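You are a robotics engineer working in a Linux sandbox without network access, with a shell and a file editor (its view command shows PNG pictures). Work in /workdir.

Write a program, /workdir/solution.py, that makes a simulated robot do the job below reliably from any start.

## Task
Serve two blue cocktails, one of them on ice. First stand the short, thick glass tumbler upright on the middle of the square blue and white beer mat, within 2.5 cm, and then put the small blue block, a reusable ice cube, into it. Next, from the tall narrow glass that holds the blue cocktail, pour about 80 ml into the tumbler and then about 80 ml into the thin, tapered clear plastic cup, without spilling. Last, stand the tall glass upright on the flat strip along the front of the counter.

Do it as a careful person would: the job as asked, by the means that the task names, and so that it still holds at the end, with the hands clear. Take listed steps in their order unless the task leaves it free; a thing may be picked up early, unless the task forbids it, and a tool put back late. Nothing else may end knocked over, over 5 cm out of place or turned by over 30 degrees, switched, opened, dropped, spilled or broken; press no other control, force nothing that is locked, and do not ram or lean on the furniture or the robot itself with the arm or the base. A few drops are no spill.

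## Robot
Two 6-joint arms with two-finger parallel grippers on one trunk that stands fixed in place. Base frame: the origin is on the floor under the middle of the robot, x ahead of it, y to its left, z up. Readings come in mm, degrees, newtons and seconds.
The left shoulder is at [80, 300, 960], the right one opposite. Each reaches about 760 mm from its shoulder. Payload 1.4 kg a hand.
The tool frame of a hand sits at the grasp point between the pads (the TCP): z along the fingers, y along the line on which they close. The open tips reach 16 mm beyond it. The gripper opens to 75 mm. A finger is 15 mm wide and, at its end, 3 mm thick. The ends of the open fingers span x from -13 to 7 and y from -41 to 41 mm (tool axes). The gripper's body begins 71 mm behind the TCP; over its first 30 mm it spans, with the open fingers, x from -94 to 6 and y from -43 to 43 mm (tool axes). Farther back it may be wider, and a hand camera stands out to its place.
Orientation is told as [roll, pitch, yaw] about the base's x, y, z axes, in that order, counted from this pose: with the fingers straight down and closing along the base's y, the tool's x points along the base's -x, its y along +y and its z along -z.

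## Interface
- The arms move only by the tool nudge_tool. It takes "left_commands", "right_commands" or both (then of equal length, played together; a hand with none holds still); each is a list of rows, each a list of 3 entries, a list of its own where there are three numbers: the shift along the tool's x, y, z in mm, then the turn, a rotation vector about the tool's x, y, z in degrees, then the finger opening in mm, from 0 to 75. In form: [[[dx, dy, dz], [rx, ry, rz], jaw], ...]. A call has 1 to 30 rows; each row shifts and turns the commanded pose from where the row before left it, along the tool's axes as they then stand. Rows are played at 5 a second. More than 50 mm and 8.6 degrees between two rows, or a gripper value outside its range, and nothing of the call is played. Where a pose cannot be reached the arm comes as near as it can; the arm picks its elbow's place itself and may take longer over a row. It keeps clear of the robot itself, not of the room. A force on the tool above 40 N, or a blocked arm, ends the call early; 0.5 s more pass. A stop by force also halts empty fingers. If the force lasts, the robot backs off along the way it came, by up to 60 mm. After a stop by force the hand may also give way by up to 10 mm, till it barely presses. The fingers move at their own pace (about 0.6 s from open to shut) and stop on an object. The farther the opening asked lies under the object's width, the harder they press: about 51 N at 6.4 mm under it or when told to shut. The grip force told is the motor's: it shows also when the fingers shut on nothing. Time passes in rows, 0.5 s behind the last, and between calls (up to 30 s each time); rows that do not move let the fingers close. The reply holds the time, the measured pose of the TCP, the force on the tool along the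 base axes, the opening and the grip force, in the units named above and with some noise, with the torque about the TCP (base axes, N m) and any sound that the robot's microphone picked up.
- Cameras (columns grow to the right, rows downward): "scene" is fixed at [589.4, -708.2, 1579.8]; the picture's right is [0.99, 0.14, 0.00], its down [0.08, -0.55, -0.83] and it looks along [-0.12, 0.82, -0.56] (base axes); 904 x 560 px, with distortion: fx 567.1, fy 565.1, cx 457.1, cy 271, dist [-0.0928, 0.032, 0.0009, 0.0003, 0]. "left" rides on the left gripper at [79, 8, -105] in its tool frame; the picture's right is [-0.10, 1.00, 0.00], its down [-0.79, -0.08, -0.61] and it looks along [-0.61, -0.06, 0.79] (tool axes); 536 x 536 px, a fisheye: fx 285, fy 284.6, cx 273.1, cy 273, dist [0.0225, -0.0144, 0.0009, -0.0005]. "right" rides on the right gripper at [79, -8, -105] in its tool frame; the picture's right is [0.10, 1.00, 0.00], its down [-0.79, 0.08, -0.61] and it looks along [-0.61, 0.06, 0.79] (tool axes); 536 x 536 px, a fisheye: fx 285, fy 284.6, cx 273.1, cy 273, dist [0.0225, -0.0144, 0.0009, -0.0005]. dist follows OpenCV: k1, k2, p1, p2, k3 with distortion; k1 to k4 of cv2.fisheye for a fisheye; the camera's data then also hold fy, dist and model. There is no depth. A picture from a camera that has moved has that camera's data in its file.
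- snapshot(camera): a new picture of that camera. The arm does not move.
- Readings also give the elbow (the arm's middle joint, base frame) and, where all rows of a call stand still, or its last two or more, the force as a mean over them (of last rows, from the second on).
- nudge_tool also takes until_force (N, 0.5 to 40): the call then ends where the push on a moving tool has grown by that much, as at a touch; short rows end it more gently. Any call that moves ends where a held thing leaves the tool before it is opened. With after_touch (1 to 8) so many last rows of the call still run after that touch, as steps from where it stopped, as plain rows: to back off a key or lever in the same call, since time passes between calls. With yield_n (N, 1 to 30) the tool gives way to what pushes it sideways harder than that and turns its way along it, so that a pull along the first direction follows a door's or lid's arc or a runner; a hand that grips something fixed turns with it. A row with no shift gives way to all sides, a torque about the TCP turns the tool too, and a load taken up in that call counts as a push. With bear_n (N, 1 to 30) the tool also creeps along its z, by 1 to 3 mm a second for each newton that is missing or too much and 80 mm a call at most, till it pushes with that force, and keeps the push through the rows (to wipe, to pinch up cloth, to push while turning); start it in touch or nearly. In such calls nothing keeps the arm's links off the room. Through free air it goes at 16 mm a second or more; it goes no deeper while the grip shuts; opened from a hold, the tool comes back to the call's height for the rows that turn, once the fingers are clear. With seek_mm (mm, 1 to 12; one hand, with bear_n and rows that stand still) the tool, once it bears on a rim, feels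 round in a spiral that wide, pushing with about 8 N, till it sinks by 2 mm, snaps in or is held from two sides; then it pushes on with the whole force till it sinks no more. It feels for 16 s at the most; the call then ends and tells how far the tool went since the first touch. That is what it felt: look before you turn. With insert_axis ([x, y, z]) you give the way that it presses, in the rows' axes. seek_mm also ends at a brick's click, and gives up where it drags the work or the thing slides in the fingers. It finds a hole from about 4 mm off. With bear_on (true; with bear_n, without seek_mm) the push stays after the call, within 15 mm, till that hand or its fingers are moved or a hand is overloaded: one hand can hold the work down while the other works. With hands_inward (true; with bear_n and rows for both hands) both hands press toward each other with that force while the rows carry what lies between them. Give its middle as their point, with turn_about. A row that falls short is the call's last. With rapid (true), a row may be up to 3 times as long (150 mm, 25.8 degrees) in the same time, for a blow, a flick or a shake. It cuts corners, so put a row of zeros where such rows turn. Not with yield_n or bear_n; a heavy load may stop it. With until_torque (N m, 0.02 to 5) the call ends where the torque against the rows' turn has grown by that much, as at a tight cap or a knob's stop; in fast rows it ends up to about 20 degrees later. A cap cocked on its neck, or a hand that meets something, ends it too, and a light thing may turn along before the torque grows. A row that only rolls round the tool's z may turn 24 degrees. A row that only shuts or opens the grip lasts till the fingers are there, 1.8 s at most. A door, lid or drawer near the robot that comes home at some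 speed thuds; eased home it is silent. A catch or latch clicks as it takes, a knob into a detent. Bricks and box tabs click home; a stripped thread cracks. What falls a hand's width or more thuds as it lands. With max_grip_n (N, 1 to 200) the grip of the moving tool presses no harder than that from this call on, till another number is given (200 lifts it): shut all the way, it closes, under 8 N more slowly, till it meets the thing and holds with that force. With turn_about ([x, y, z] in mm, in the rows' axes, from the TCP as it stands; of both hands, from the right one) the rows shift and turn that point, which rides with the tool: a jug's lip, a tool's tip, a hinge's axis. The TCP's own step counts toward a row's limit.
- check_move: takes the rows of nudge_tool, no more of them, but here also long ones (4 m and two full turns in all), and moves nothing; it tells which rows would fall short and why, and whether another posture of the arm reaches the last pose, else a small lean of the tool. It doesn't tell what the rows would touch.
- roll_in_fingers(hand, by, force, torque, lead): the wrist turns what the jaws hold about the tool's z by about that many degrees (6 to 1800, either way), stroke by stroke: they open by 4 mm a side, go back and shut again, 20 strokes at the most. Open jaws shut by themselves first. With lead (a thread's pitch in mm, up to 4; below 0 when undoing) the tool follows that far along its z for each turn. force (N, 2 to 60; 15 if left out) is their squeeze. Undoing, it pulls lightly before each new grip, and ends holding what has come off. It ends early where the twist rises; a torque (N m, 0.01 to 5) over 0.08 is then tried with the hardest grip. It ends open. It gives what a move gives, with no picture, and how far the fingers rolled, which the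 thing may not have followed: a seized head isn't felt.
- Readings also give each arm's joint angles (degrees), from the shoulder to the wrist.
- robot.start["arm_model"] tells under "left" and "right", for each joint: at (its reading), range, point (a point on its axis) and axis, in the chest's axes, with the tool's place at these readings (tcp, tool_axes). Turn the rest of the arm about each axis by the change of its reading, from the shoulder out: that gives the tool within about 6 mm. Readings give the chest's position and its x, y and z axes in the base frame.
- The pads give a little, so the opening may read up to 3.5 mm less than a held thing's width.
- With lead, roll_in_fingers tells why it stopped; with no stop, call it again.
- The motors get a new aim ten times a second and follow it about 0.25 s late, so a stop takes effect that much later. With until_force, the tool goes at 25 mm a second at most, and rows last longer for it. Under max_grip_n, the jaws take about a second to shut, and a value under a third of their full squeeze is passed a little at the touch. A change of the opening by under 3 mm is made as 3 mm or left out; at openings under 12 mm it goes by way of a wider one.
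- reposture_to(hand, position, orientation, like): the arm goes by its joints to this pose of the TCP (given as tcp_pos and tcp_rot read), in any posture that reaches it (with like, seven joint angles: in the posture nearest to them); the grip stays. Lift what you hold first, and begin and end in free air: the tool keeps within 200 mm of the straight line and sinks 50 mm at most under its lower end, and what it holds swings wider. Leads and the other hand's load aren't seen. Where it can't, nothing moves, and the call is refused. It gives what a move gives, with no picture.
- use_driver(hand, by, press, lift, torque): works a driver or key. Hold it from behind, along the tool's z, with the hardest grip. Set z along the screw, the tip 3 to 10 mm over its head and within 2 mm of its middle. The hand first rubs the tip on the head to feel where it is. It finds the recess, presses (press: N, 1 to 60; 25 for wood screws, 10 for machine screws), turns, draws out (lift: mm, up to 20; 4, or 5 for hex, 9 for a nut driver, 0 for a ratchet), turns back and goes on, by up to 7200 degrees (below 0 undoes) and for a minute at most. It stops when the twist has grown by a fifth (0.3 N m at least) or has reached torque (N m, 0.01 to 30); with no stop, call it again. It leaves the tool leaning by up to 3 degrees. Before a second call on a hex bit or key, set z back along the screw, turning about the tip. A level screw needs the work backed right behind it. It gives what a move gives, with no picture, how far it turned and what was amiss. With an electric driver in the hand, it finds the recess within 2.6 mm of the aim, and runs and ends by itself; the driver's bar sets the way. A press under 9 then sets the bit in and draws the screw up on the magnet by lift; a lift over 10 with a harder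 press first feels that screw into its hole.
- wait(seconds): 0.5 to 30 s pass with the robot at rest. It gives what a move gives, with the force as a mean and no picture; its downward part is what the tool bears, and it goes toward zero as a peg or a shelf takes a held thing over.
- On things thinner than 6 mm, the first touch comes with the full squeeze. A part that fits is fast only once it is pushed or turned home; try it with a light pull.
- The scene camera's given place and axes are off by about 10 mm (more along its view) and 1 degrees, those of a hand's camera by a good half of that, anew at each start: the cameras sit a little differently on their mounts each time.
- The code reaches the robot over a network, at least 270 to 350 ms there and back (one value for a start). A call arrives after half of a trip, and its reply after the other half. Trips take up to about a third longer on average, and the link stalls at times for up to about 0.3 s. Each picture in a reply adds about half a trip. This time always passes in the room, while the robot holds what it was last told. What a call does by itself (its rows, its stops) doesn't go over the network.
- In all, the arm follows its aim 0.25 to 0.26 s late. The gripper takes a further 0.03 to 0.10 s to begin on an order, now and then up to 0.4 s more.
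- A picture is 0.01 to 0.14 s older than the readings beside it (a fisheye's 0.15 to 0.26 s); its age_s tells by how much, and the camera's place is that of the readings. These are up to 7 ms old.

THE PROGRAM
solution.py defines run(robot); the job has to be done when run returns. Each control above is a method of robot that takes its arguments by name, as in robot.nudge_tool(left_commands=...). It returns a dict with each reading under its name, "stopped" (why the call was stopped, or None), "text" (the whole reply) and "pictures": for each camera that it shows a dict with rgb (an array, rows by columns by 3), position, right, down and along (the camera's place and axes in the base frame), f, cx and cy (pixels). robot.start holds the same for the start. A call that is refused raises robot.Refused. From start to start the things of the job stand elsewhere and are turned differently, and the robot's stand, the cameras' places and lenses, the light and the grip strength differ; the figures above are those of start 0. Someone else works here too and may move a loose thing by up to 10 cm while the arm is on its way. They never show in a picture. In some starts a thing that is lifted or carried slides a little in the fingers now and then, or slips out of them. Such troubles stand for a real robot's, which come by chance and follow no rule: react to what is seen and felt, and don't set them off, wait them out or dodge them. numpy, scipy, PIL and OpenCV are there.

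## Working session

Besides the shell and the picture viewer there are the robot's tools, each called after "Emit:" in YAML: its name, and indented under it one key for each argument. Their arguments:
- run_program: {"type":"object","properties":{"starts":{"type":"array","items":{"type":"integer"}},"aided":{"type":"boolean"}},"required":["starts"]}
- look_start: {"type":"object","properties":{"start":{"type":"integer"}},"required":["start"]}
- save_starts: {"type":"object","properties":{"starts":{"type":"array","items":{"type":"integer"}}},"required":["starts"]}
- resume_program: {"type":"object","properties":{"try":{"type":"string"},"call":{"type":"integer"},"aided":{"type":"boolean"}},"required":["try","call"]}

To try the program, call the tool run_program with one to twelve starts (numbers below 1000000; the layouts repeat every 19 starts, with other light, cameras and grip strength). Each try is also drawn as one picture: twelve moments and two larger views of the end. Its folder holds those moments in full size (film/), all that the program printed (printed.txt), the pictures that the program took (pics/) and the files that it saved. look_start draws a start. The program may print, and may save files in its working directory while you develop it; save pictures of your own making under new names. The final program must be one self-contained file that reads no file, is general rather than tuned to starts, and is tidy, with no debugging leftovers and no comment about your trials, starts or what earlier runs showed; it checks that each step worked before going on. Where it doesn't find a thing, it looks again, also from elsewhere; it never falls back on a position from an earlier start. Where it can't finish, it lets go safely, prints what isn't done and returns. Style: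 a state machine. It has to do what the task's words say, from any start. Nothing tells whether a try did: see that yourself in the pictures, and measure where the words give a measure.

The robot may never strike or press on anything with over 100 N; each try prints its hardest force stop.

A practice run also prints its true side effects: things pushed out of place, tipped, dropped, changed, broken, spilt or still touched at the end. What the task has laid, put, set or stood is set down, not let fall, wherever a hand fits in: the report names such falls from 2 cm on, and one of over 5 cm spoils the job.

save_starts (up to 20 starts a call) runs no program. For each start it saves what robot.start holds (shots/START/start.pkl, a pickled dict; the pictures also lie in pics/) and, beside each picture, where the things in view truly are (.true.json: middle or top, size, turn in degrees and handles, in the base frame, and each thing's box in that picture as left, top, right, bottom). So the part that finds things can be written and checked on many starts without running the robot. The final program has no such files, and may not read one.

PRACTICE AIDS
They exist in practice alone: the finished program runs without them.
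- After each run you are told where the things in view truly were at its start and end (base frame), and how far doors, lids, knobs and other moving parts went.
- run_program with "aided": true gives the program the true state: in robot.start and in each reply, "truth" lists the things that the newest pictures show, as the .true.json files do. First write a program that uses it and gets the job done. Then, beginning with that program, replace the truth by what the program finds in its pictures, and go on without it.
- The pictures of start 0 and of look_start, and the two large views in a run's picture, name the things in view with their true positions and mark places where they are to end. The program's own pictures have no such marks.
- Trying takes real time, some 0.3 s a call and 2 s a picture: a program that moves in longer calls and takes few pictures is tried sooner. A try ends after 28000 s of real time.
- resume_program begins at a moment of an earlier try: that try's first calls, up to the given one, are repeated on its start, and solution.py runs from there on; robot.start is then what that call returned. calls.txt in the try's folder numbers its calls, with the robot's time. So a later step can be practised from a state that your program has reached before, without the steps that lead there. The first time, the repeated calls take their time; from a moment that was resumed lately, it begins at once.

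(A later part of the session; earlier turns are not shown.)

View /tmp/a.png

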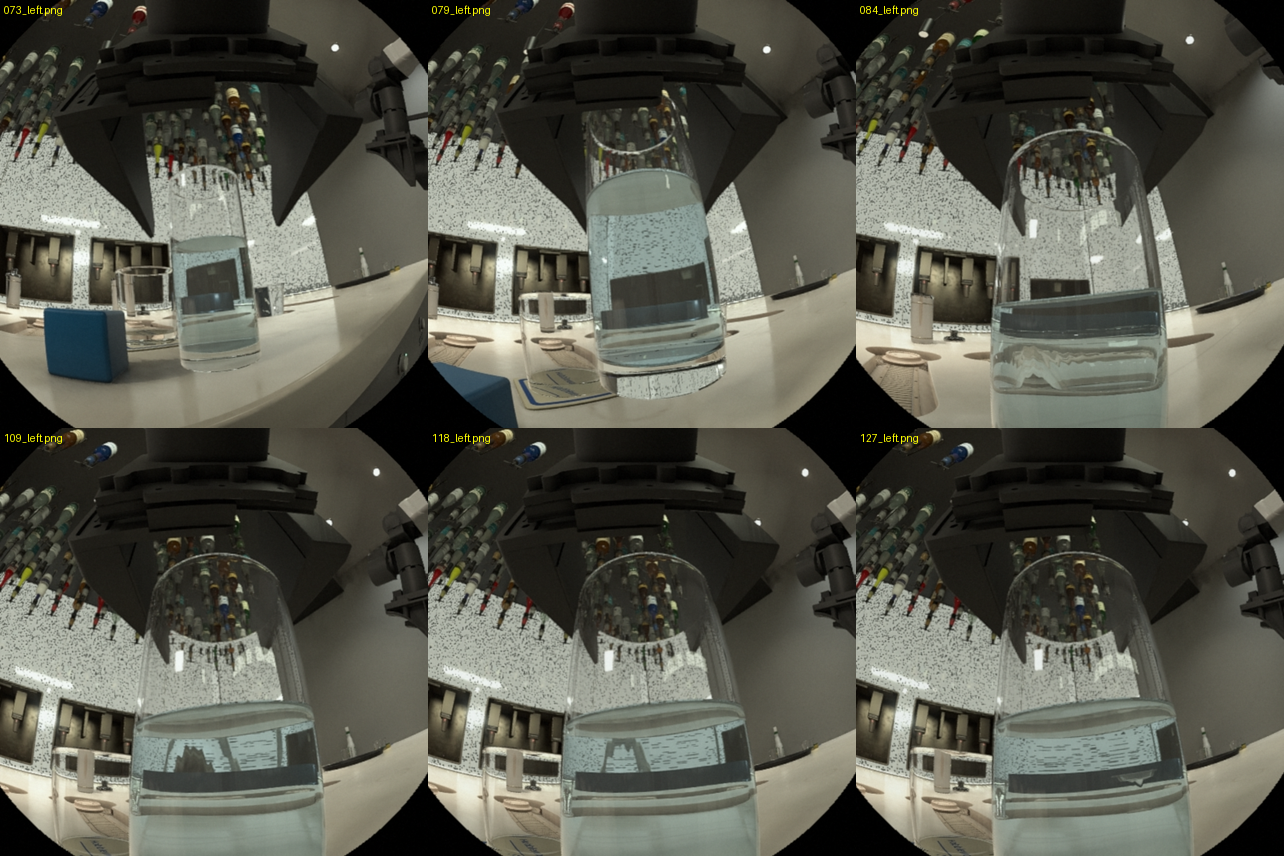

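```bash
cd /workdir/dev; cat util.py | head -60; cat tseat5.py | head -50; cat farseat.py | head -60; cat ../src/b_view.py | head -60
```

```text
import sys,os,json,glob,pickle,time,types
import numpy as np, cv2
np.set_printoptions(precision=2,suppress=True,linewidth=220)
def build(upto='zz'):
    fs=[f for f in sorted(glob.glob('/workdir/src/*.py')) if os.path.basename(f)<=upto]
    return ''.join(open(f).read() for f in fs)
def module(upto='zz'):
    src=build(upto); open('/tmp/built.py','w').write(src)
    m=types.ModuleType('sol'); exec(compile(src,'/tmp/built.py','exec'),m.__dict__); return m
from cam import load,runpics,save,curves,circ,seg,rpy2R,R2rpy
def shot(s):
    d=pickle.load(open(f'/workdir/shots/{s}/start.pkl','rb'))
    T={t['name']:t for t in json.load(open(f'/workdir/shots/{s}/pics/000_scene.true.json'))['things']}
    return d,T
def shots(): return sorted(int(os.path.basename(p)) for p in glob.glob('/workdir/shots/*'))
def big(v,S=2): return cv2.resize(np.clip(v.rgb,0,255).astype(np.uint8),None,fx=S,fy=S,interpolation=cv2.INTER_CUBIC)
def dots(im,uv,S=2,col=(255,0,0),r=1):
    for p in np.reshape(uv,(-1,2)):
        if np.all(np.abs(p)<5000): cv2.circle(im,tuple(np.round(((p+.5)*S-.5)*16).astype(int)),int(r*16),col,-1,cv2.LINE_AA,4)
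    return im
def label(im,t):
    im=np.ascontiguousarray(im); cv2.putText(im,str(t),(3,13),0,0.45,(255,255,0),1,cv2.LINE_AA); return im
def drawn(m,shape,v,place,tilt=(0,0)):
    fr=m.turn([tilt[0],tilt[1],0])@m.turn([0,0,place[3]]); hub=shape.height*m.UP
    loc,tan=shape.outline((v.position-place[:3]-hub)@fr+hub); W=(loc-hub)@fr.T+hub+place[:3]
    px=v.project(W); return W,px,m.across(v.project(W+.1*tan@fr.T)-px)
"""seat of the glass at each gauge picture"""
import sys,re; sys.path.insert(0,'/workdir/dev')
from runv import *
m=module(); rows=[]
for run in sys.argv[1:]:
    log=pickle.load(open(run+'/log.pkl','rb')); N={}
    for l in open(run+'/notes.txt').read().replace('np.float64','').splitlines():
        n=int(l.split()[0][1:]) if l[0]=='#' else -1
        if 'seat glass' in l: N.setdefault(n,{})['s']=float(l.split('glass')[1].split()[0])
        if ' level ' in l: x=re.findall(r'-?\d+\.\d+',l); N.setdefault(n,{})['v']=float(x[0]); N[n]['q']=float(x[1])
    out=[]
    for n,d in N.items():
        if n+1>=len(log): continue
        c=log[n]['kw']['camera']; H=log[n+1]['hands'][c]; L=H['load'] and m.Load(*H['load'])
        if not L: continue
        view=m.View(load(f'{run}/pics/000_{c}.png')) if not out else view
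        eye=(H['mount'][0]-L.foot)@L.axes; P=m.posed(m.wall(m.bearing(eye),13.3)[None],L.foot,L.axes)
        y=view.lens((P-H['mount'][0])@H['mount'][1])[0,1]
        g=-L.foot@L.axes[:,2]; dep=np.cross([0,1,0],L.axes[:,2])@L.foot
        rows.append((len(out),g,dep,L.lean()[1],y,d['s'],d.get('v',np.nan),d.get('q',np.nan))); out.append(rows[-1])
    o=np.array(out); print(run[5:].replace('start',''),'first g%.0f d%.0f l%.0f y%.0f'%tuple(o[0,1:5]),'| g %.0f..%.0f d %.0f..%.0f l %.0f..%.0f y %.0f..%.0f seat %.2f..%.2f'%tuple(np.stack([o[:,1:6].min(0),o[:,1:6].max(0)],1).ravel()))
R=np.array(rows)
for a,b in ((-50,15),(15,25),(25,35),(35,45),(45,60),(60,200)):
    Q=R[(R[:,4]>=a)&(R[:,4]<b)]
    if len(Q): print('y',a,b,len(Q),'seat %.2f level %.2f'%(Q[:,5].mean(),np.nanmean(Q[:,7])))
import sys,glob,json,os,numpy as np
sys.dont_write_bytecode=True
exec(open('/workdir/dev/cmpseat.py').read().split('for arg in')[0])
U=float(sys.argv[1]); f0=m.CloseUp.follow; m.CloseUp.follow=lambda s,c,f,a,unseen=0.:f0(s,c,f,a,U if unseen else 0.)
for arg in sys.argv[2:]:
    run,_,ns=arg.partition(':'); fs=sorted(glob.glob(run+'/pics/*right.png'))
    v=m.View(pic(fs[1])); v.position,v.axes=p0,A0
    sh,tw,sc=m.find_mount(v,75.); p1,A1=p0+sh,A0@tw
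    ax=m.attitude(0,75.); fresh=m.Load('glass',(-88*m.UP)@ax,ax.T,75.)
    for f in fs:
        n=int(os.path.basename(f)[:3])
        if str(n) not in ns.split(','): continue
        v=m.View(pic(f)); v.position,v.axes=p1,A1; c=m.CloseUp(v)
        r=[c.locate(fresh._replace(foot=fresh.foot-k*fresh.axes[:,2]),np.array([9,4,1.5,1.5,6])) for k in (0,18,36,54)]
        print(run[-4:],n,' | '.join('%.2f g%.0f l%.0f f%.0f'%(s,-l.foot@l.axes[:,2],l.lean()[1],l.foot@np.cross([0,1,0],l.axes[:,2])) for l,s in r),flush=True)


# ---------------------------------------------------------------- pictures

def sample(image, pixels):
    """Bilinear values of a one-channel picture at an array of pixel positions."""
    grid = np.ascontiguousarray(pixels, np.float32).reshape(-1, pixels.shape[-2], 2)
    parts = [cv2.remap(image, grid[i:i + 30000], None, cv2.INTER_LINEAR, borderMode=cv2.BORDER_REPLICATE)
             for i in range(0, len(grid), 30000)]
    return np.concatenate(parts).reshape(pixels.shape[:-1])


class View:
    """One picture with its lens, its pose and the channels in which things are sought."""

    def __init__(self, picture):
        self.position = np.array(picture["position"], float)
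        u, _, vt = np.linalg.svd(np.array([picture["right"], picture["down"], picture["along"]], float).T)
        self.axes = u @ vt
        self.focal = np.array([picture["f"], picture.get("fy", picture["f"])], float)
        self.middle = np.array([picture["cx"], picture["cy"]], float)
        self.dist = np.array(picture.get("dist", np.zeros(5)), float)
        self.fisheye = picture.get("model") == "fisheye"
        self.tilt_play = 4.0 if self.fisheye else 0.5
        self.rgb = np.asarray(picture["rgb"])[..., :3].astype(np.float32)
        self.size = np.array(self.rgb.shape[1::-1])
        smooth = cv2.GaussianBlur(self.rgb, (0, 0), 0.6)
        red, green, blue = cv2.split(smooth)
        self.channels = {
            "dark": -np.log(smooth.mean(2) + 12),
            "bright": np.log(smooth.mean(2) + 12),
            "shade": -smooth.mean(2) / (np.percentile(smooth[::8, ::8], 75) + 1),
            "blue": (blue - red) / (blue + red + 25),
            "not red": -(red / (cv2.dilate(cv2.blur(red, (5, 5)), np.ones((15, 15))) + 20)) ** 2,
        }
        self.usable = np.zeros(self.rgb.shape[:2], np.uint8)
        self.usable[3:-3, 3:-3] = 1
        if self.fisheye:
            rows, cols = np.indices(self.usable.shape)
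            self.usable[np.hypot(cols - self.middle[0], rows - self.middle[1]) > 1.1 * self.focal[0]] = 0

    def lens(self, points):
        """Pixels of points given in the camera's axes."""
        x, y, z = np.moveaxis(points, -1, 0)
        k = self.dist.tolist()
        if self.fisheye:
            r = np.hypot(x, y) + 1e-9
            t = np.arctan2(r, z)
            s = t * t
            gain = t * (1 + s * (k[0] + s * (k[1] + s * (k[2] + s * k[3])))) / r
            a, b = x * gain, y * gain
        else:
            z = np.maximum(z, 1.0)
            x, y = x / z, y / z
            s = np.minimum(x * x + y * y, 2.0)
            gain = 1 + s * (k[0] + s * (k[1] + s * k[4]))
            a = x * gain + 2 * k[2] * x * y + k[3] * (s + 2 * x * x)
            b = y * gain + k[2] * (s + 2 * y * y) + 2 * k[3] * x * y
        return np.stack([a, b], -1) * self.focal.astype(a.dtype) + self.middle.astype(a.dtype)
```

```bash
cd /workdir/dev; cat > t16.py <<'E'
from util import *
m=module(); run='/workdir/runs/028_start11016'
class R: pass
d,_=shot(15); rb=R(); rb.start=d
v0=m.View(load(run+'/pics/000_left.png')); h=m.Hand(rb,'left',1)
h.blank=v0
v=h.in_tool_axes(m.View(load(run+'/pics/002_left.png'))); sh,tw,sc=m.find_mount(v,75.); h.mount=h.mount[0]+sh,h.mount[1]@tw; print('mount',sh,sc)
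ax=m.attitude(0,75.); L=m.Load('glass',(-88*m.UP)@ax,ax.T,75.,61.1,(-88*m.UP)@ax); ims=[]
for n in (79,84,109,118,127):
    raw=m.View(load(run+'/pics/%03d_left.png'%n)); axes=raw.axes@h.stated_mount[1].T; tcp=raw.position-axes@h.stated_mount[0]
    v=h.masked(h.in_tool_axes(raw),61.1,None)
    for k in range(2):
        l,s=m.seat_of_glass(v,L)
        print(n,'read tcp',tcp,'pitch %.1f'%np.degrees(np.arccos(-axes[2,2])),'score %.2f grip %.1f slid %.1f'%(s,-l.foot@l.axes[:,2],l.slid()),'lean',l.lean())
    if s>0.53: L=l
    im=big(v,1); eye=(v.position-l.foot)@l.axes
    dots(im,v.project(m.posed(m.glass_curves(eye[None])[0].reshape(-1,3),l.foot,l.axes)),1); ims.append(label(im,'%d %.2f'%(n,s)))
save('/tmp/a.png',np.hstack(ims[:3])) if False else cv2.imwrite('/tmp/a.png',np.hstack(ims[:3])[...,::-1])
E
python3 t16.py
```

```text
mount [-1.83  2.49  6.02] 0.9615892171859741
79 read tcp [ 466.75   -5.68 1032.33] pitch 77.4 score 0.98 grip 87.8 slid 3.3 lean [ 0.06 -0.59  0.  ]
79 read tcp [ 466.75   -5.68 1032.33] pitch 77.4 score 0.98 grip 87.8 slid 3.2 lean [ 0.05 -0.57  0.  ]
84 read tcp [ 539.71 -181.44 1051.62] pitch 79.2 score 0.58 grip 65.9 slid 23.1 lean [-0.53 -2.    0.  ]
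84 read tcp [ 539.71 -181.44 1051.62] pitch 79.2 score 0.40 grip 81.5 slid 10.2 lean [ 0.28 -1.56  0.  ]
109 read tcp [ 475.87  -15.98 1050.54] pitch 86.5 score 0.32 grip 88.5 slid 2.2 lean [ 0.07  2.08 -0.  ]
109 read tcp [ 475.87  -15.98 1050.54] pitch 86.5 score 0.33 grip 88.7 slid 4.2 lean [-0.37  2.7   0.  ]
118 read tcp [ 474.69  -14.05 1050.1 ] pitch 86.4 score 0.37 grip 88.9 slid 4.6 lean [ 0.58  2.89 -0.  ]
118 read tcp [ 474.69  -14.05 1050.1 ] pitch 86.4 score 0.47 grip 84.3 slid 15.1 lean [ -3.62 -10.19   0.  ]
127 read tcp [ 474.31  -14.46 1049.85] pitch 86.6 score 0.47 grip 84.5 slid 18.9 lean [ -1.79 -10.73   0.  ]
127 read tcp [ 474.31  -14.46 1049.85] pitch 86.6 score 0.48 grip 84.4 slid 19.3 lean [ -1.77 -10.9    0.  ]
```

View /tmp/a.png

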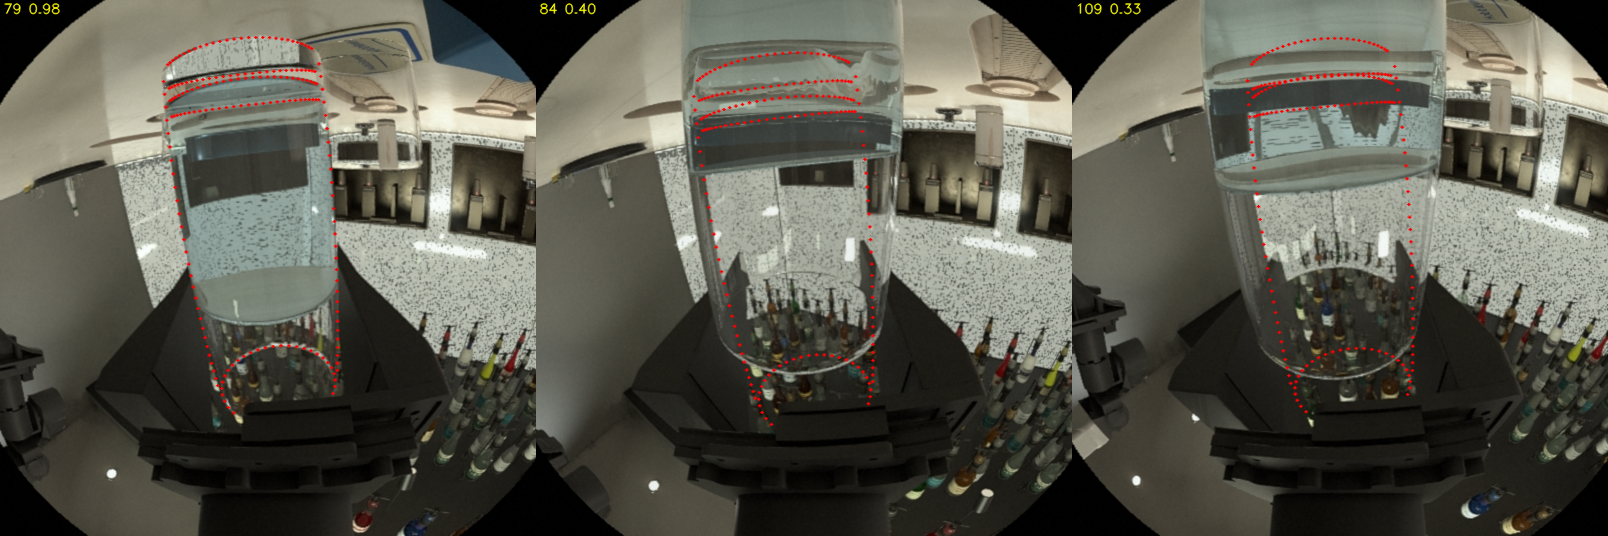

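```bash
cd /workdir; cat > dev/seatstat.py <<'E'
import glob,re,numpy as np,collections
S=collections.defaultdict(list)
for f in sorted(glob.glob('/workdir/runs/*/notes.txt')):
    run=f.split('/')[3]
    if int(run[:3])<12: continue
    st=sub=''
    for l in open(f):
        w=l.split()
        if len(w)>3 and w[2]=='==': st=w[3]; sub=''
        if len(w)>3 and w[2]=='--': sub=w[3]
        if 'seat glass' in l:
            k=sub if sub in('pick','stand_at') else st
            S[k].append((float(w[4]),float(l.split('slid')[1].split()[0]),run,w[0]))
for k,v in S.items():
    s=np.array([x[0] for x in v]); print(k,len(v),'pct',np.percentile(s,[0,1,5,10,25,50]).round(2),'n<.6',(s<.6).sum(),'n<.65',(s<.65).sum(),'n<.7',(s<.7).sum())
    print('   ',sorted(v)[:9])
E
python3 dev/seatstat.py; ls -d runs/*/notes.txt | cut -c6-8 | sort | uniq -c | tr '\n' ' '; cat dev/fake.py
```

```text
take_cube 5 pct [0.97 0.97 0.97 0.97 0.97 0.98] n<.6 0 n<.65 0 n<.7 0
    [(0.97, 1.0, '012_start15', '#58'), (0.97, 4.3, '012_start1003', '#59'), (0.98, 0.5, '023_start7026', '#119'), (0.98, 0.5, '029_start11016', '#61'), (0.98, 1.0, '014_start3017', '#53')]
stand_at 65 pct [0.48 0.58 0.68 0.75 0.8  0.83] n<.6 1 n<.65 2 n<.7 4
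    [(0.48, 8.7, '014_start3008', '#180'), (0.64, 28.3, '013_start2028', '#201'), (0.67, 19.0, '019_start6015', '#133'), (0.68, 13.6, '023_start7027', '#151'), (0.7, 7.7, '013_start2019', '#127'), (0.71, 30.2, '023_start7011', '#139'), (0.74, 8.0, '013_start2014', '#244'), (0.76, 16.1, '019_start6015', '#181'), (0.77, 7.8, '013_start2016', '#126')]
take_glass 64 pct [0.42 0.67 0.82 0.85 0.88 0.9 ] n<.6 1 n<.65 1 n<.7 1
    [(0.42, 10.5, '023_start7027', '#171'), (0.81, 4.6, '013_start2016', '#77'), (0.81, 32.0, '014_start3020', '#89'), (0.82, 1.5, '019_start6015', '#153'), (0.84, 1.7, '013_start2015', '#82'), (0.84, 5.3, '014_start3018', '#205'), (0.85, 1.7, '023_start7014', '#81'), (0.85, 5.0, '014_start3019', '#153'), (0.86, 3.1, '013_start2019', '#78')]
gauge_glass 557 pct [0.42 0.66 0.77 0.79 0.83 0.89] n<.6 5 n<.65 5 n<.7 11
    [(0.42, 8.5, '014_start3008', '#173'), (0.44, 10.5, '014_start3008', '#175'), (0.46, 8.1, '014_start3008', '#171'), (0.46, 8.7, '014_start3008', '#177'), (0.49, 28.1, '013_start2028', '#192'), (0.66, 28.5, '013_start2028', '#194'), (0.66, 28.5, '013_start2028', '#196'), (0.67, 8.4, '023_start7027', '#144'), (0.67, 11.8, '014_start3008', '#164')]
survey 6 pct [0.48 0.48 0.49 0.5  0.51 0.52] n<.6 4 n<.65 4 n<.7 4
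    [(0.48, 16.5, '017_start5018', '#28'), (0.51, 52.6, '017_start3', '#27'), (0.52, 41.0, '017_start3', '#43'), (0.52, 41.3, '017_start5018', '#44'), (0.73, 23.0, '017_start5018', '#112'), (0.84, 23.5, '017_start3', '#107')]
tip_glass 74 pct [0.51 0.53 0.6  0.63 0.68 0.75] n<.6 4 n<.65 10 n<.7 22
    [(0.51, 6.3, '023_start7027', '#140'), (0.54, 9.0, '019_start6015', '#174'), (0.56, 3.5, '023_start7017', '#134'), (0.59, 3.6, '023_start7024', '#127'), (0.6, 3.7, '023_start7026', '#242'), (0.6, 6.9, '023_start7015', '#129'), (0.62, 3.4, '023_start7020', '#129'), (0.63, 2.5, '019_start6015', '#162'), (0.63, 3.3, '023_start7011', '#167')]
      4 008      12 009      12 011       8 012      12 013      12 014       2 017       4 019       1 020       1 021       1 022      12 023       1 026       1 029 """kinematic dry run without pictures: perception replaced by the truth"""
import sys; sys.path.insert(0,'/workdir/dev')
from truepose import *
from scipy.spatial.transform import Rotation as Ro
def dry(s,rng=None,verbose=False):
    m=module(); d,T=shot(s); TR={n:tplace(T[NM[n]]) for n in m.SHAPES}
    if rng is not None:
        for _ in range(100):
            n=rng.choice(['mat','cube','glass','tumbler']); p=TR[n]+np.r_[rng.uniform(30,100)*m.heading(rng.uniform(0,360)),rng.uniform(0,90)]
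            if TR['cup'][0]-295<p[0]<TR['cup'][0]-75 and all(m.flat_distance(p,TR[o])>m.SHAPES[n].radius+m.SHAPES[o].radius+15 for o in TR if o!=n): TR[n]=p; break
    class R:
        Refused=KeyError; start=d; t=0; pics=0; hold=0
        def __init__(s): s.r=dict(d); s.P={h:(np.array(d[h+'_tcp_pos']),Ro.from_euler('xyz',d[h+'_tcp_rot'],degrees=True).as_matrix()@m.FINGERS_DOWN) for h in('left','right')}
        def nudge_tool(s,**kw):
            (k,rows),=[(k,v) for k,v in kw.items() if k.endswith('commands')]; h=k[:-9]; p,A=s.P[h]; assert 1<=len(rows)<=30
            H=J.crew.hands[h=='right']
            for a,b,w in rows:
                assert np.linalg.norm(a)<50 and np.linalg.norm(b)<8.6,(a,b); p=p+A@a; A=A@m.turn(b)
                e=H.arm.ease(H.arm.posture(p,A)[0])
                if e<-3: print('   ease',s_,round(e,1),p)
            s.P[h]=p,A; s.t+=len(rows)*.2+.8; s.r=dict(s.r,stopped=None,time=s.t)
            if H.load: p,A=H.arm.pose(H.arm.posture(p,A)[0]+H.arm.give(p,A,H.weight,H.centre))
            s.r[h+'_tcp_pos']=p; s.r[h+'_tcp_rot']=Ro.from_matrix(A@m.FINGERS_DOWN).as_euler('xyz',degrees=True)
            if w<1:
                if not H.load: n=min(('tumbler','cube','glass'),key=lambda n:np.linalg.norm(J.world.top(n)-p) if n in J.world.places else 1e9); s.hold={'tumbler':4,'cube':43,'glass':61}[n]
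                w=s.hold
            s.r[h+'_grip_width']=w; return s.r
        def wait(s,seconds): s.t+=seconds; return s.r
    s_=s; r=R(); J=m.Job(r); W=J.world; states=[]
    def see(n):
        W.put(n,W.places.get(n,TR[n]),5)
    def glance(c):
        r.pics+=1
        for n in TR:
            if n!='cup' and n not in W.confirmed: see(n)
    def observe(c,wanted=None):
        r.pics+=1; f=set(); p,A=c.hand.pose()
        for n in list(W.places):
            a,b,e=c.planner.sights(c.hand,p[None],A[None],n,W.places[n])
            if n==wanted or a>.6 and b<450 and e>m.SHAPES[n].lowest_view: f.add(n); see(n)
            if n==wanted and verbose: print('   look',n,a,b,e)
        W.confirmed|=f; return None,f
    m.Crew.glance=glance; m.Crew.observe=observe; m.Hand.calibrate=lambda h:True; m.Hand.look=lambda h:None
    m.Shape.candidates=lambda sh,*a:[TR[n] for n in TR if m.SHAPES[n] is sh]; m.Cube.candidates=m.Shape.candidates
    m.Crew.sightings=lambda *a:[]; m.Crew.accept=lambda c,v,n,*a:(see(n),True)[1]
    V=[200]; m.Crew.find_seat=lambda *a,**k:True; m.Hand.in_tool_axes=lambda *a:None
    class CU:
        def __init__(s,v): pass
        def locate(s,l,*a): return l,1
        def volume(s,l,*a):
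            if J.tipped is not None: V[0]=min(V[0],m.capacity(J.tipped-2.5))
            return V[0],1
    m.CloseUp=CU; m.fit=lambda *a:m.Sighting(0,0,0,1)
    def ice(j): j.iced=True; return j.choose()
    m.Job.check_ice=ice; SB=[]; rec=m.Job.recover
    m.Job.recover=lambda j:(SB.append(1),rec(j))[1]
    mv=m.Hand.move
    def mv2(h,*a,**k):
        mv(h,*a,**k); r.r[h.name+'_tcp_pos']=h.aim[0]; r.r[h.name+'_tcp_rot']=Ro.from_matrix(h.aim[1]@m.FINGERS_DOWN).as_euler('xyz',degrees=True)
    m.Hand.move=mv2
    pick=m.Crew.pick
    def pick2(c,n,o): pick(c,n,o); states.append('%s:%s%d'%(n,c.hand.name[0],c.hand.load.pitch))
    m.Crew.pick=pick2
    room=m.Job.room_for_fingers
    def room2(j,pose,o):
        x=room(j,pose,o); states.append('fall %d'%((pose[0]+pose[1]@j.crew.hand.load.foot)[2]-x-916)); return x
    m.Job.room_for_fingers=room2
    t0=time.time(); J.run(); print(s,'t %.0f pics %d cpu %.1f'%(r.t,r.pics,time.time()-t0),states,'setbacks',len(SB),{k:round(v) for k,v in J.served.items()},{n:TR[n][:2].round().tolist() for n in TR} if SB else '')
if __name__=='__main__':
    seed=int(sys.argv[1])
    for s in [int(a) for a in sys.argv[2:]] or range(19): dry(s,np.random.default_rng(seed*100+s) if seed else None,len(sys.argv)>2)
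```

```bash
cd /workdir; sed -n 20,75p runs/028_start11001/calls.txt | awk '{printf "%s:%s:%s ", $1,$2,substr($4,1,4)}'; echo; ls runs/028_start11001/pics | grep png | head -40 | tr '\n' ' '; echo; for f in e7 e8 e9; do echo "## $f"; cat dev/$f.py; done; cat src/g_map.py
```

```text
20:47.1:snap 21:49.6:nudg 22:51.3:nudg 23:51.7:snap 24:54.7:nudg 25:56.4:nudg 26:57.9:nudg 27:61.0:nudg 28:61.5:snap 29:63.4:nudg 30:65.7:wait 31:67.9:wait 32:73.8:nudg 33:74.1:snap 34:76.6:nudg 35:77.0:snap 36:79.0:nudg 37:81.2:nudg 38:82.8:nudg 39:86.0:nudg 40:87.3:nudg 41:90.1:nudg 42:90.6:snap 43:91.3:snap 44:93.1:nudg 45:96.2:nudg 46:96.5:snap 47:98.5:nudg 48:100.2:nudg 49:101.9:nudg 50:102.3:snap 51:105.2:nudg 52:106.9:nudg 53:108.6:nudg 54:111.3:nudg 55:111.7:snap 56:113.6:nudg 57:117.2:nudg 58:117.6:snap 59:120.0:nudg 60:121.7:nudg 61:123.6:nudg 62:126.1:nudg 63:128.0:nudg 64:130.4:nudg 65:131.7:nudg 66:134.7:nudg 67:136.2:nudg 68:136.6:snap 69:137.3:snap 70:142.3:nudg 71:143.4:nudg 72:146.9:nudg 73:147.3:snap 74:150.6:nudg 75:152.3:nudg 
000_left.png 000_right.png 000_scene.png 002_left.png 005_right.png 006_scene.png 008_right.png 013_left.png 015_left.png 019_right.png 020_scene.png 025_left.png 029_left.png 036_left.png 043_left.png 045_left.png 054_left.png 055_scene.png 058_left.png 064_left.png 070_left.png 074_left.png 086_left.png 087_scene.png 092_right.png 095_right.png 105_scene.png 107_right.png 108_scene.png 111_right.png 114_right.png 121_right.png 124_right.png 127_right.png 129_right.png 134_right.png 139_right.png 141_right.png 143_right.png 147_right.png 
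## e7

def a_stand(c, spots):
    h = c.hand; (p, ax), comfort = c.planner.placing(h, h.load, spots)
    say('  placing', comfort, 'at', p, 'pitch/az', h.load.pitch, bearing(ax[:, 1]) - 90, 'lean', h.load.lean(), 'foot', h.load.foot,
        'ease', [float(h.ease(q, ax, h.load)) for q in (p, p + LIFT * UP)], float(h.ease(p + 60 * UP, ax, None)), 'angles', h.angles(p, ax), h.angles(p + 60 * UP, ax),
        'clear', c.planner.clearance(h, p[None], ax[None], 36, None, [h.load.name]), 'offsets', h.offsets, 'spots', np.array(spots)[:1])
_sa = Crew.stand_at
def _stand_at(c, spots, *a):
    a_stand(c, spots); return _sa(c, spots, *a)
Crew.stand_at = _stand_at

def run(robot):
    job = instrument(robot); Job.SETBACKS = 2; Job.STEPS = 55
    try:
        job.run()
    except Exception:
        traceback.print_exc(); say(traceback.format_exc())
    finally:
        finish_log()
## e8


def brink_look(hand, r, *a, **k):
    if 'tip_glass' in REC.stack:
        view = hand.masked(hand.in_tool_axes(hand.look()), hand.width(), None)
        say('  BRINK tilt %.1f' % hand.load.tilt(hand.pose()[1]), 'lean', hand.load.lean())
        SEATS['glass'](view, hand.load)


def run(robot):
    job = instrument(robot); wrap(Hand, 'settle', brink_look)
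    try:
        job.run()
    except Exception:
        traceback.print_exc(); say(traceback.format_exc())
    finally:
        finish_log()
## e9


def watch_pose(job, left, hand, rim, d):
    best = None
    P, AX = job.pour.poses(job.world, hand.load, np.array([0, 20, 42, 60, 80.]))
    m, r = hand.body(P, AX, 62); m = np.concatenate([m, posed(hand.load.hull(), P, AX)], 1).reshape(-1, 3)
    r = np.tile(np.r_[r, np.zeros(len(hand.load.hull()))], 5)
    for look in range(-150, -39, 10):
      for az in range(-70, 31, 15):
        for dist in (180, 220, 260, 300, 340):
            for pitch in (10, 25, 40, 55):
              for z in (40, 90, 140):
                A = attitude(az, pitch); eye = rim - dist * heading(look) + z * UP - 25 * heading(d)
                p = eye - A @ left.mount[0]
                pts = np.array([rim + 50 * UP, rim - 60 * heading(d) + 60 * UP, rim - 60 * heading(d) - 80 * UP])
                merit = -dist / 80 + 3 * abs(np.sin(np.radians(look - d))) - z / 100
                if best and merit < best[0]: continue
                if not job.planner.comfort(left, p[None], A[None], 75.)[0] > 2: continue
                if not left.masked(left.blank, 75., None).sees(left.pixels((pts - p) @ A)).all(): continue
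                ml, rl = left.body(p[None], A[None], 75.)
                if (np.linalg.norm(m[:, None] - ml[0], axis=2) - rl - r[:, None]).min() > 45: best = merit, p, A, look, az, dist, pitch, z
    return best


def run(robot):
    """Pours of different sizes into the tumbler, watched by the left hand's camera."""
    job = instrument(robot); crew = job.crew
    try:
        state = job.prepare
        while state != job.tip_glass:
            try: state = state()
            except Setback as e: state = job.recover
        left, hand = crew.hands
        assert crew.hand is hand
        rim = job.world.top('tumbler'); d = job.pour.direction
        say('direction', d, 'azimuth', job.pour.azimuth, 'rim', rim)
        best = watch_pose(job, left, hand, rim, d)
        say('watch', best[3:])
        crew.hand = left; crew.go((best[1], best[2])); crew.hand = hand
        def shot(tag):
            left.look(); say('  SHOT', tag, 'tilt %.1f' % hand.load.tilt(hand.pose()[1]))
        def sweep(end, rate, **options):
            start = hand.load.tilt(hand.aim[1])
            tilts = np.linspace(start, end, 2 + int(abs(end - start) / 4))[1:]
            hand.move(list(zip(*job.pour.poses(job.world, hand.load, tilts))), 110.0, rate, **options)
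        for target, portions in (('tumbler', (72, 5, 10)), ('cup', (60, 5, 15))):
          if target == 'cup':
            crew.hand = left; crew.park(); crew.hand = hand
            job.served = {'tumbler': 80, 'cup': 0}; job.aim_pour(); job.gauge_glass()
            best = watch_pose(job, left, hand, job.world.top('cup'), job.pour.direction); say('watch', best and best[3:], job.pour.direction)
            if best: crew.hand = left; crew.go((best[1], best[2])); crew.hand = hand
          say('PIX', left.pixels((job.world.top(target) - left.pose()[0]) @ left.pose()[1]))
          for portion in portions:
            crew.go(job.beside_vessel()); trim = hand.trim
            tilt = brimming_tilt(job.volume - portion) + job.lag
            sweep(brimming_tilt(job.volume) + job.lag - 6, 22.0)
            hand.settle(3.0, 1.0, tries=2)
            sweep(tilt, 4.0, weight=glass_weight(job.volume - portion))
            for k in range(4): shot('pour %d' % portion)
            job.tipped = hand.load.tilt(hand.pose()[1])
            sweep(0, 25.0, trim=trim)
            job.served[target] = 0; job.gauge_glass()
        job.served = {'tumbler': 80, 'cup': 80}
        crew.hand = left; crew.park(); crew.hand = hand
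        job.stand_glass()
    except Exception:
        traceback.print_exc(); say(traceback.format_exc())
    finally:
        finish_log()


# ---------------------------------------------------------------- where things stand

class SceneCamera:
    """The fixed camera. Its offsets are a shift and a turn in its own axes."""

    doubt = np.diag([8.0, 8.0, 16.0, 0.7, 0.7, 0.7]) ** 2
    noise = np.array([2.0, 6.0, 30.0])   # beyond a fit's own: in any direction, along the ray, and in tilt

    def __init__(self, robot):
        self.robot, self.offsets = robot, np.zeros(6)

    def look(self):
        view = View(self.robot.snapshot(camera="scene")["pictures"]["scene"])
        view.eye, view.stated = self, (view.position, view.axes)
        view.position, view.axes = self.camera(view, self.offsets)
        return view

    def camera(self, view, offsets):
        position, axes = view.stated
        return position + axes @ offsets[:3], axes @ turn(offsets[3:])

    def correct(self, offsets):
        self.offsets = offsets


class Map:
    """A Kalman filter over the things' places and the offsets of each camera or of the arm that bears it."""

    def __init__(self, eyes):
        self.eyes, self.places = eyes, {}
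        self.confirmed = set()   # the things that a hand's camera has seen, also those in a hand
        self.strip = None        # the xs at which things were found on the counter's front strip
        self.covariance = block_diag(*(eye.doubt for eye in eyes), np.eye(2 * len(SHAPES)))
        sizes = [len(eye.doubt) for eye in eyes] + [2] * len(SHAPES)
        self.slots = dict(zip([*eyes, *SHAPES], np.split(np.arange(sum(sizes)), np.cumsum(sizes)[:-1])))

    def put(self, name, place, doubt):
        """Notes a thing's new place, known to about `doubt`."""
        slot = self.slots[name]
        self.covariance[slot] = self.covariance[:, slot] = 0
        self.covariance[slot, slot] = doubt ** 2
        self.places[name] = np.array([place[0], place[1], COUNTER + SHAPES[name].foot, place[3]])

    def forget(self, name):
        self.confirmed.discard(name)
        self.places.pop(name, None)

    def doubt(self, name):
        slot = self.slots[name]
        return float(np.sqrt(self.covariance[slot, slot].max()))

    def loosen(self, eye, share):
        """Allows for an arm's offsets having changed with its posture or load."""
        self.covariance[np.ix_(self.slots[eye], self.slots[eye])] += share ** 2 * eye.doubt

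    def absorb(self, view, name, sighting):
        """Takes a sighting in and corrects the view's pose. Returns False for a sighting that can't be true."""
        eye, hub = view.eye, SHAPES[name].height * UP
        position, axes = view.position, view.axes
        own = np.r_[self.slots[eye], self.slots[name]]
        ray = unit(sighting.place[:3] + hub - position)
        noise = sighting.covariance + block_diag(
            eye.noise[0] ** 2 * np.eye(3) + eye.noise[1] ** 2 * np.outer(ray, ray), eye.noise[2] ** 2 * np.eye(2))

        def seeming(change):
            true_position, true_axes = eye.camera(view, eye.offsets + change[:-2])
            skew = axes @ true_axes.T
            top = self.places[name][:3] + np.r_[change[-2:], 0] + hub
            return np.r_[position + skew @ (top - true_position) - hub, turn_vector(skew)[:2]]

        before = dict(self.places), self.covariance.copy()
        for moved in (name not in self.places, True):
            if moved:
                self.put(name, sighting.place, 100.0)
            slope = np.zeros((5, len(self.covariance)))
            expected = seeming(np.zeros(len(own)))
            slope[:, own] = np.stack([(seeming(0.01 * e) - expected) / 0.01 for e in np.eye(len(own))], 1)
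            surprise = np.r_[sighting.place[:3], sighting.tilt] - expected
            spread = slope @ self.covariance @ slope.T + noise
            if surprise @ np.linalg.solve(spread, surprise) < (40 if moved else 18):
                break
        else:
            self.places, self.covariance = before
            return False
        gain = self.covariance @ slope.T @ np.linalg.inv(spread)
        self.apply(gain @ surprise)
        self.covariance -= gain @ spread @ gain.T
        view.position, view.axes = eye.camera(view, eye.offsets)
        self.places[name][3] = sighting.place[3] + turn_vector(view.axes @ axes.T)[2]
        return True

    def apply(self, change):
        for eye in self.eyes:
            eye.correct(eye.offsets + change[self.slots[eye]])
        for name, place in self.places.items():
            place[:2] += change[self.slots[name]]

    def top(self, name):
        return self.places[name][:3] + SHAPES[name].height * UP

    def floor(self):
        """The height above which it is safe to be anywhere, as a thing not yet seen may stand anywhere."""
        return COUNTER + max((shape.height for name, shape in SHAPES.items() if name not in self.confirmed), default=0)

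    def gaps(self, points, ignore=()):
        """Distance of points from the things that stand on the counter."""
        gaps = np.full(points.shape[:-1], np.inf)
        for name in self.places.keys() - {"mat", *ignore}:
            x, y, z = self.top(name)
            aside = np.hypot(points[..., 0] - x, points[..., 1] - y) - SHAPES[name].radius - min(self.doubt(name), 15)
            above = points[..., 2] - z
            gap = np.where((aside > 0) & (above > 0), np.hypot(aside, above), np.maximum(aside, above))
            gaps = np.minimum(gaps, gap)
        return gaps
```

View /workdir/runs/028_start11001/film.png

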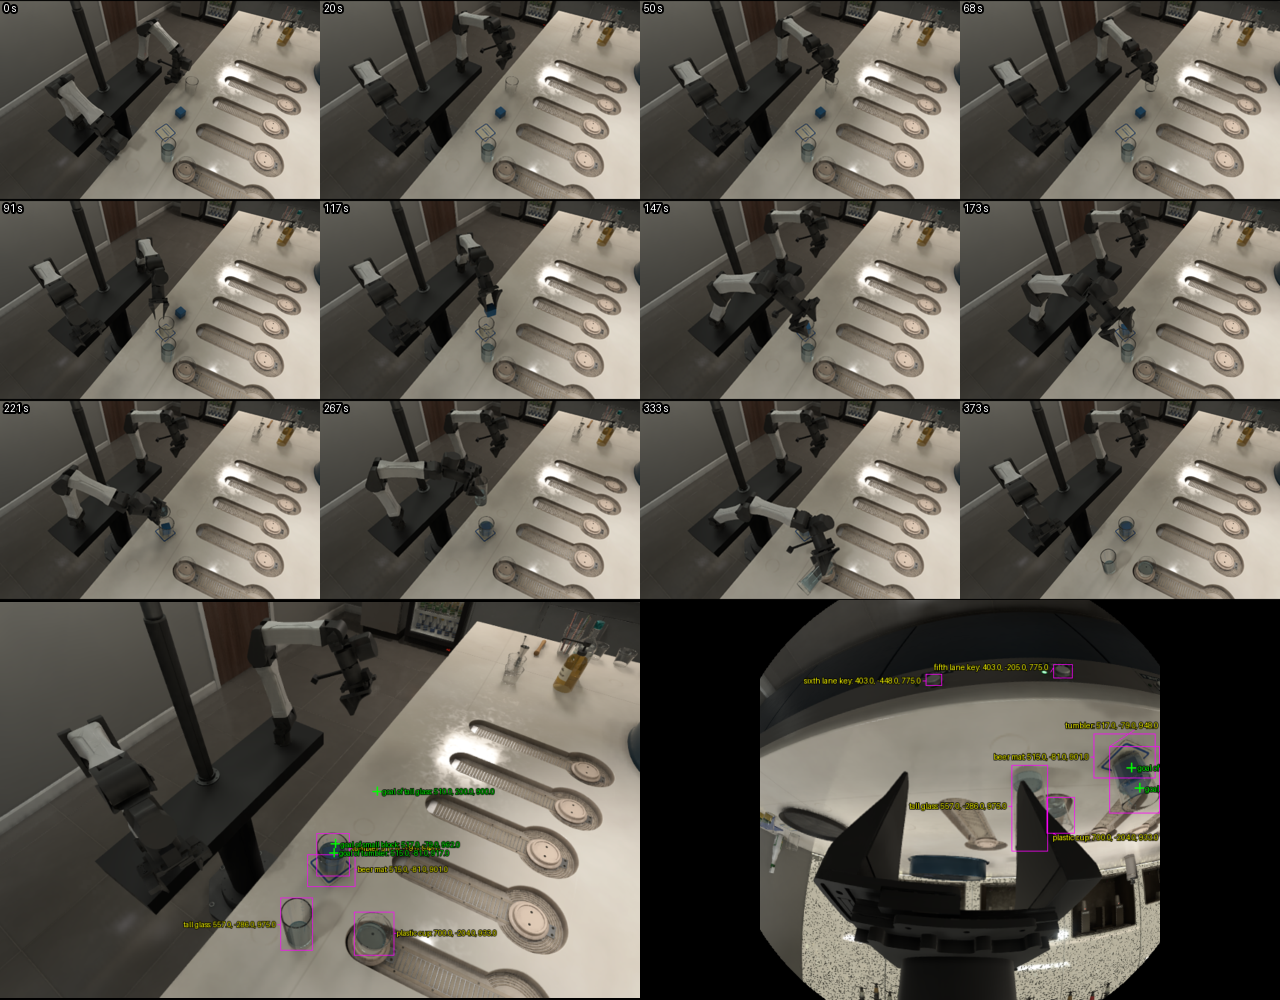

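```bash
cd /workdir; python3 - <<'E'
import re
def sub(f,a,b):
    s=open(f).read(); assert s.count(a)==1,(f,a,s.count(a)); open(f,'w').write(s.replace(a,b))
J='src/j_crew.py'; K='src/k_job.py'
sub(J,'''    def find_seat(self, view, least=0.53, **options):''','''    def find_seat(self, view, **options):''')
sub(J,'''        if score > least:
            hand.load, hand.centre = load, load.centre()
        return score > least
''','''        shows = score > (0.62 if load.name == "glass" else 0.53)
        if shows:
            hand.load, hand.centre = load, load.centre()
        return shows
''')
sub(K,'crew.find_seat(hand.look(), 0.62, sideways=0.25)   #','crew.find_seat(hand.look(), sideways=0.25)   #')
sub(J,'''        self.find_seat(hand.look())
        axes = hand.load.upright(bearing(pose[1][:, 1]) - 90)
''','''        if not self.find_seat(hand.look()) and hand.load.name == "glass":   # its foot may have slid out of sight
            return self.let_go(self.feel_down((at_height(pose[0], COUNTER + GLASS_GRIP), pose[1])))
        axes = hand.load.upright(bearing(pose[1][:, 1]) - 90)
''')
sub(K,'''        crew, hand, readings = self.crew, self.crew.hand, []
''','''        crew, hand, readings, load = self.crew, self.crew.hand, [], self.crew.hand.load
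''')
sub(K,'''            readings.append(volume)
        return None
''','''            readings.append(volume)
        if hand.load is load:   # its seat never showed, so it is taken to hang as low as it can
            hand.load = load._replace(foot=load.seat - (GLASS.height - GLASS_GRIP - 8) * load.axes[:, 2])
        return None
''')
E
cat dev/fuzz.py; cat dev/carry.py
```

```text
"""dry run with injected troubles"""
import sys; sys.path.insert(0,'/workdir/dev')
from truepose import *
from scipy.spatial.transform import Rotation as Ro
import traceback,io,contextlib
def dry(s,seed,P=1.0):
    rng=np.random.default_rng(seed); m=module(); d,T=shot(s); TR={n:tplace(T[NM[n]]) for n in m.SHAPES}; ev=[]; S=dict(held=None,iced=False,V=200.,got={'tumbler':0,'cup':0})
    N=float(os.environ.get('N',0))
    if N:
        dx=rng.uniform(-10,28)
        for n in TR: TR[n]=TR[n]+[dx,0,0,0]
    def chance(p,what):
        if rng.random()<p*P: ev.append(what); print('  !',what); return True
    def drop(H):
        n=S['held']; S['held']=None; p,A=H.pose(); f=p+A@H.load.foot if H.load else TR[n]
        if n=='cube' and m.flat_distance(f,TR['tumbler'])<20: S['iced']=True
        TR[n]=np.r_[f[:2],TR[n][2:]]
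    class R:
        class Refused(Exception): pass
        start=d; t=0; hold=0
        def __init__(s): s.r=dict(d); s.P={h:(np.array(d[h+'_tcp_pos']),Ro.from_euler('xyz',d[h+'_tcp_rot'],degrees=True).as_matrix()@m.FINGERS_DOWN) for h in('left','right')}
        def reposture_to(s,hand,position,orientation,like):
            s.P[hand]=np.array(position),Ro.from_euler('xyz',orientation,degrees=True).as_matrix()@m.FINGERS_DOWN; s.r=dict(s.r,stopped=None); return s.r
        def nudge_tool(s,**kw):
            (k,rows),=kw.items(); h=k[:-9]; p,A=s.P[h]; assert 1<=len(rows)<=30; H=J.crew.hands[h=='right']; stop=None
            if chance(.012,'stop'): rows=rows[:rng.integers(1,len(rows)+1)]; stop='blocked'
            for a,b,w in rows:
                assert np.linalg.norm(a)<50 and np.linalg.norm(b)<8.6,(a,b); p=p+A@a; A=A@m.turn(b)
            s.P[h]=p,A; s.t+=len(rows)*.2+.8; s.r=dict(s.r,stopped=stop,time=s.t)
            if H.load: p,A=H.arm.pose(H.arm.posture(p,A)[0]+H.arm.give(p,A,H.weight,H.centre))
            s.r[h+'_tcp_pos']=p; s.r[h+'_tcp_rot']=Ro.from_matrix(A@m.FINGERS_DOWN).as_euler('xyz',degrees=True)
            if w<1 and s.r[h+'_grip_width']>20 and not S['held']:
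                n=min(('tumbler','cube','glass'),key=lambda n:np.linalg.norm(TR[n][:3]+(m.SHAPES[n].height-10-50*(n=='glass'))*m.UP-p))
                if m.flat_distance(TR[n],p)<55 and not chance(.05,'miss'): S['held']=n; s.hold={'tumbler':6,'cube':43,'glass':61}[n]
            elif S['held'] and H is J.crew.hand and (w>1 or (H.pose()[0][2]<1030 or S['held']=='cube') and chance(.03,'slip '+S['held'])): drop(H)
            s.r[h+'_grip_width']=s.hold if S['held'] and H is J.crew.hand else w
            if not S['held'] and chance(.01,'moved'):
                for _ in range(100):
                    n=rng.choice(['mat','cube','glass','tumbler']); q=TR[n]+np.r_[rng.uniform(30,100)*m.heading(rng.uniform(0,360)),0]
                    if n=='mat' and m.flat_distance(TR[n],TR['tumbler'])<60 or m.flat_distance(TR[n],p)<130: continue
                    if TR['cup'][0]-295<q[0]<TR['cup'][0]-75 and all(m.flat_distance(q,TR[o])>m.SHAPES[n].radius+m.SHAPES[o].radius+15 for o in TR if o!=n): TR[n]=q; ev[-1]+=' '+n; break
            return s.r
        def wait(s,seconds): s.t+=seconds; return s.r
    r=R(); J=m.Job(r); W=J.world
    def spot(c,v,n,region,*a):
        if n==S['held'] or n=='cube' and S['iced'] or not np.all((region[0]<TR[n][:2])&(TR[n][:2]<region[1])): return []
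        return [m.Sighting(TR[n],0,0,rng.choice([.3,.58]) if rng.random()<.3*P else .9)]
    m.Map.absorb=lambda w,v,n,s:(w.put(n,s.place+N*np.r_[rng.normal(size=2)*2,0,0],5),True)[1]
    m.Crew.sightings=spot; m.Hand.calibrate=lambda h:True; m.Hand.look=lambda h:h.blank; m.SceneCamera.look=lambda s:None
    m.Shape.candidates=lambda sh,*a:[TR[n] for n in TR if m.SHAPES[n] is sh]; m.Cube.candidates=m.Shape.candidates
    def seat(c,v,*a, **k):
        if chance(.03,'slid '+c.hand.load.name) and c.hand.load.name=='glass': c.hand.load=c.hand.load._replace(foot=c.hand.load.foot-rng.uniform(5,30)*c.hand.load.axes[:,2])
        l=c.hand.load
        if N and l.name!='glass': c.hand.load=l._replace(foot=l.seat+rng.normal(size=3)*(3 if l.name=='tumbler' else 1.2),axes=m.turn([0,rng.normal()*2*(l.name=='cube'),0])@l.axes)
        return rng.random()>.2*P
    m.Crew.find_seat=seat
    class CU:
        def __init__(s,v): pass
        def locate(s,l,*a): return l,float(m.flat_distance(TR['glass'],W.places['glass'])<15)
        def volume(s,l,*a): return S['V']+rng.normal()*2,float(rng.random()>.2*P)
    m.CloseUp=CU; m.fit=lambda *a:m.Sighting(0,0,0,1); m.sample=lambda *a:np.full(27,float(S['iced'])); m.View.project=lambda v,p:np.full(p.shape[:-1]+(2,),260.)
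    mv=m.Hand.move
    def mv2(h,*a,**k):
        try: mv(h,*a,**k)
        finally:
            if S['held']=='glass' and h.load:
                v=min(S['V'],m.capacity(max(h.load.tilt(h.aim[1])-2.5,1)))
                if v<S['V']: S['got'][J.pour.target]+=S['V']-v; S['V']=v
        r.r[h.name+'_tcp_pos']=h.aim[0]; r.r[h.name+'_tcp_rot']=Ro.from_matrix(h.aim[1]@m.FINGERS_DOWN).as_euler('xyz',degrees=True)
    m.Hand.move=mv2; steps=[]
    for n in 'prepare survey take_tumbler place_tumbler take_cube lower_cube check_ice take_glass aim_pour gauge_glass tip_glass stand_glass finish recover give_up'.split()+['stand_aside']*hasattr(m.Job,'stand_aside'):
        setattr(m.Job,n,(lambda f,n:lambda j:(steps.append(n),print(n,*([round(S['V']),round(j.volume or 0),round(j.lag,1)] if n in('tip_glass','stand_glass') else [])),f(j))[2])(getattr(m.Job,n),n))
    out=io.StringIO()
    try:
        with contextlib.redirect_stdout(out): J.run()
    except Exception: print(s,seed,'CRASH',traceback.format_exc().splitlines()[-1],steps[-4:],ev[-3:],[l.split()[-1] for l in traceback.format_exc().splitlines() if 'built' in l])
    else:
        ok=S['iced'] and not S['held'] and m.flat_distance(TR['tumbler'],TR['mat'])<25 and all(68<v<95 for v in S['got'].values()) and 'Not done' not in out.getvalue()
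        if not ok: print(s,seed,'FAIL',len(steps),S['iced'],S['held'],'%.0f'%m.flat_distance(TR['tumbler'],TR['mat']),{k:round(v) for k,v in S['got'].items()},'events',len(ev),'setbacks',out.getvalue().count('Setback'),[l[9:45] for l in out.getvalue().splitlines() if l.startswith('Setback')][-2:])
    if 'stand_aside' in steps or len(steps)>40: print(s,seed,'note: aside',steps.count('stand_aside'),[steps[i-1] for i,x in enumerate(steps) if x=='stand_aside'][:4],'steps',len(steps),'shifts',J.shifts)
    if os.environ.get('V'): print(out.getvalue().replace('\n','; ')[-700:],ev,{n:TR[n].round() for n in TR})
if __name__=='__main__':
    for seed in range(int(sys.argv[1]),int(sys.argv[2])): dry(seed%19,seed,float(os.environ.get('P',.6)))
"""how high and how near the edge loads are carried in dry runs"""
import fake,sys,io,contextlib,numpy as np
from fake import *
mod0=fake.module; ROWS=[]; LEGS=[]
def module2():
    m=mod0(); play=m.Hand.play; route=m.Planner.route
    def play2(h,positions,axes):
        if h.load:
            for p,A in zip(positions,axes):
                if True: p,A=h.arm.pose(h.arm.posture(p,A)[0]+h.arm.give(p,A,h.weight,h.centre))
                f=p+A@h.load.foot; ROWS.append((h.load.name,*f,h.load.tilt(A),TAG[0]))
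        return play(h,positions,axes)
    m.Hand.play=play2
    for n in 'take_tumbler place_tumbler take_cube lower_cube take_glass aim_pour gauge_glass tip_glass stand_glass'.split():
        setattr(m.Job,n,(lambda f,n:lambda j:(TAG.__setitem__(0,n),f(j))[1])(getattr(m.Job,n),n))
    return m
TAG=['']; fake.module=module2
seed=int(sys.argv[1]); tot={}
for s in range(19):
    ROWS.clear(); out=io.StringIO()
    with contextlib.redirect_stdout(out): dry(s,np.random.default_rng(seed*100+s) if seed else None)
    last=out.getvalue().splitlines()[-1]; edge=tplace(shot(s)[1]['plastic cup'])[0]-310
    line='%2d'%s
    for n in ('tumbler','cube','glass'):
        R=np.array([r[1:5] for r in ROWS if r[0]==n and r[5]!='tip_glass'])
        if not len(R): continue
        z=R[:,2]-900; x=R[:,0]-edge
        line+=' | %s %4.1fs high %4.1fs max %3.0f minx %3.0f'%(n[0],len(R)*.2,(z>48).sum()*.2,z.max(),x.min())
        t=tot.setdefault(n,np.zeros(3)); t+=[len(R)*.2,(z>48).sum()*.2,((x<50)&(z>48)).sum()*.2]
    print(line,last[last.index('t '):last.index('pics')],last[last.index('setbacks'):][:10],flush=True)
print({k:(v/19).round(1) for k,v in tot.items()})
```

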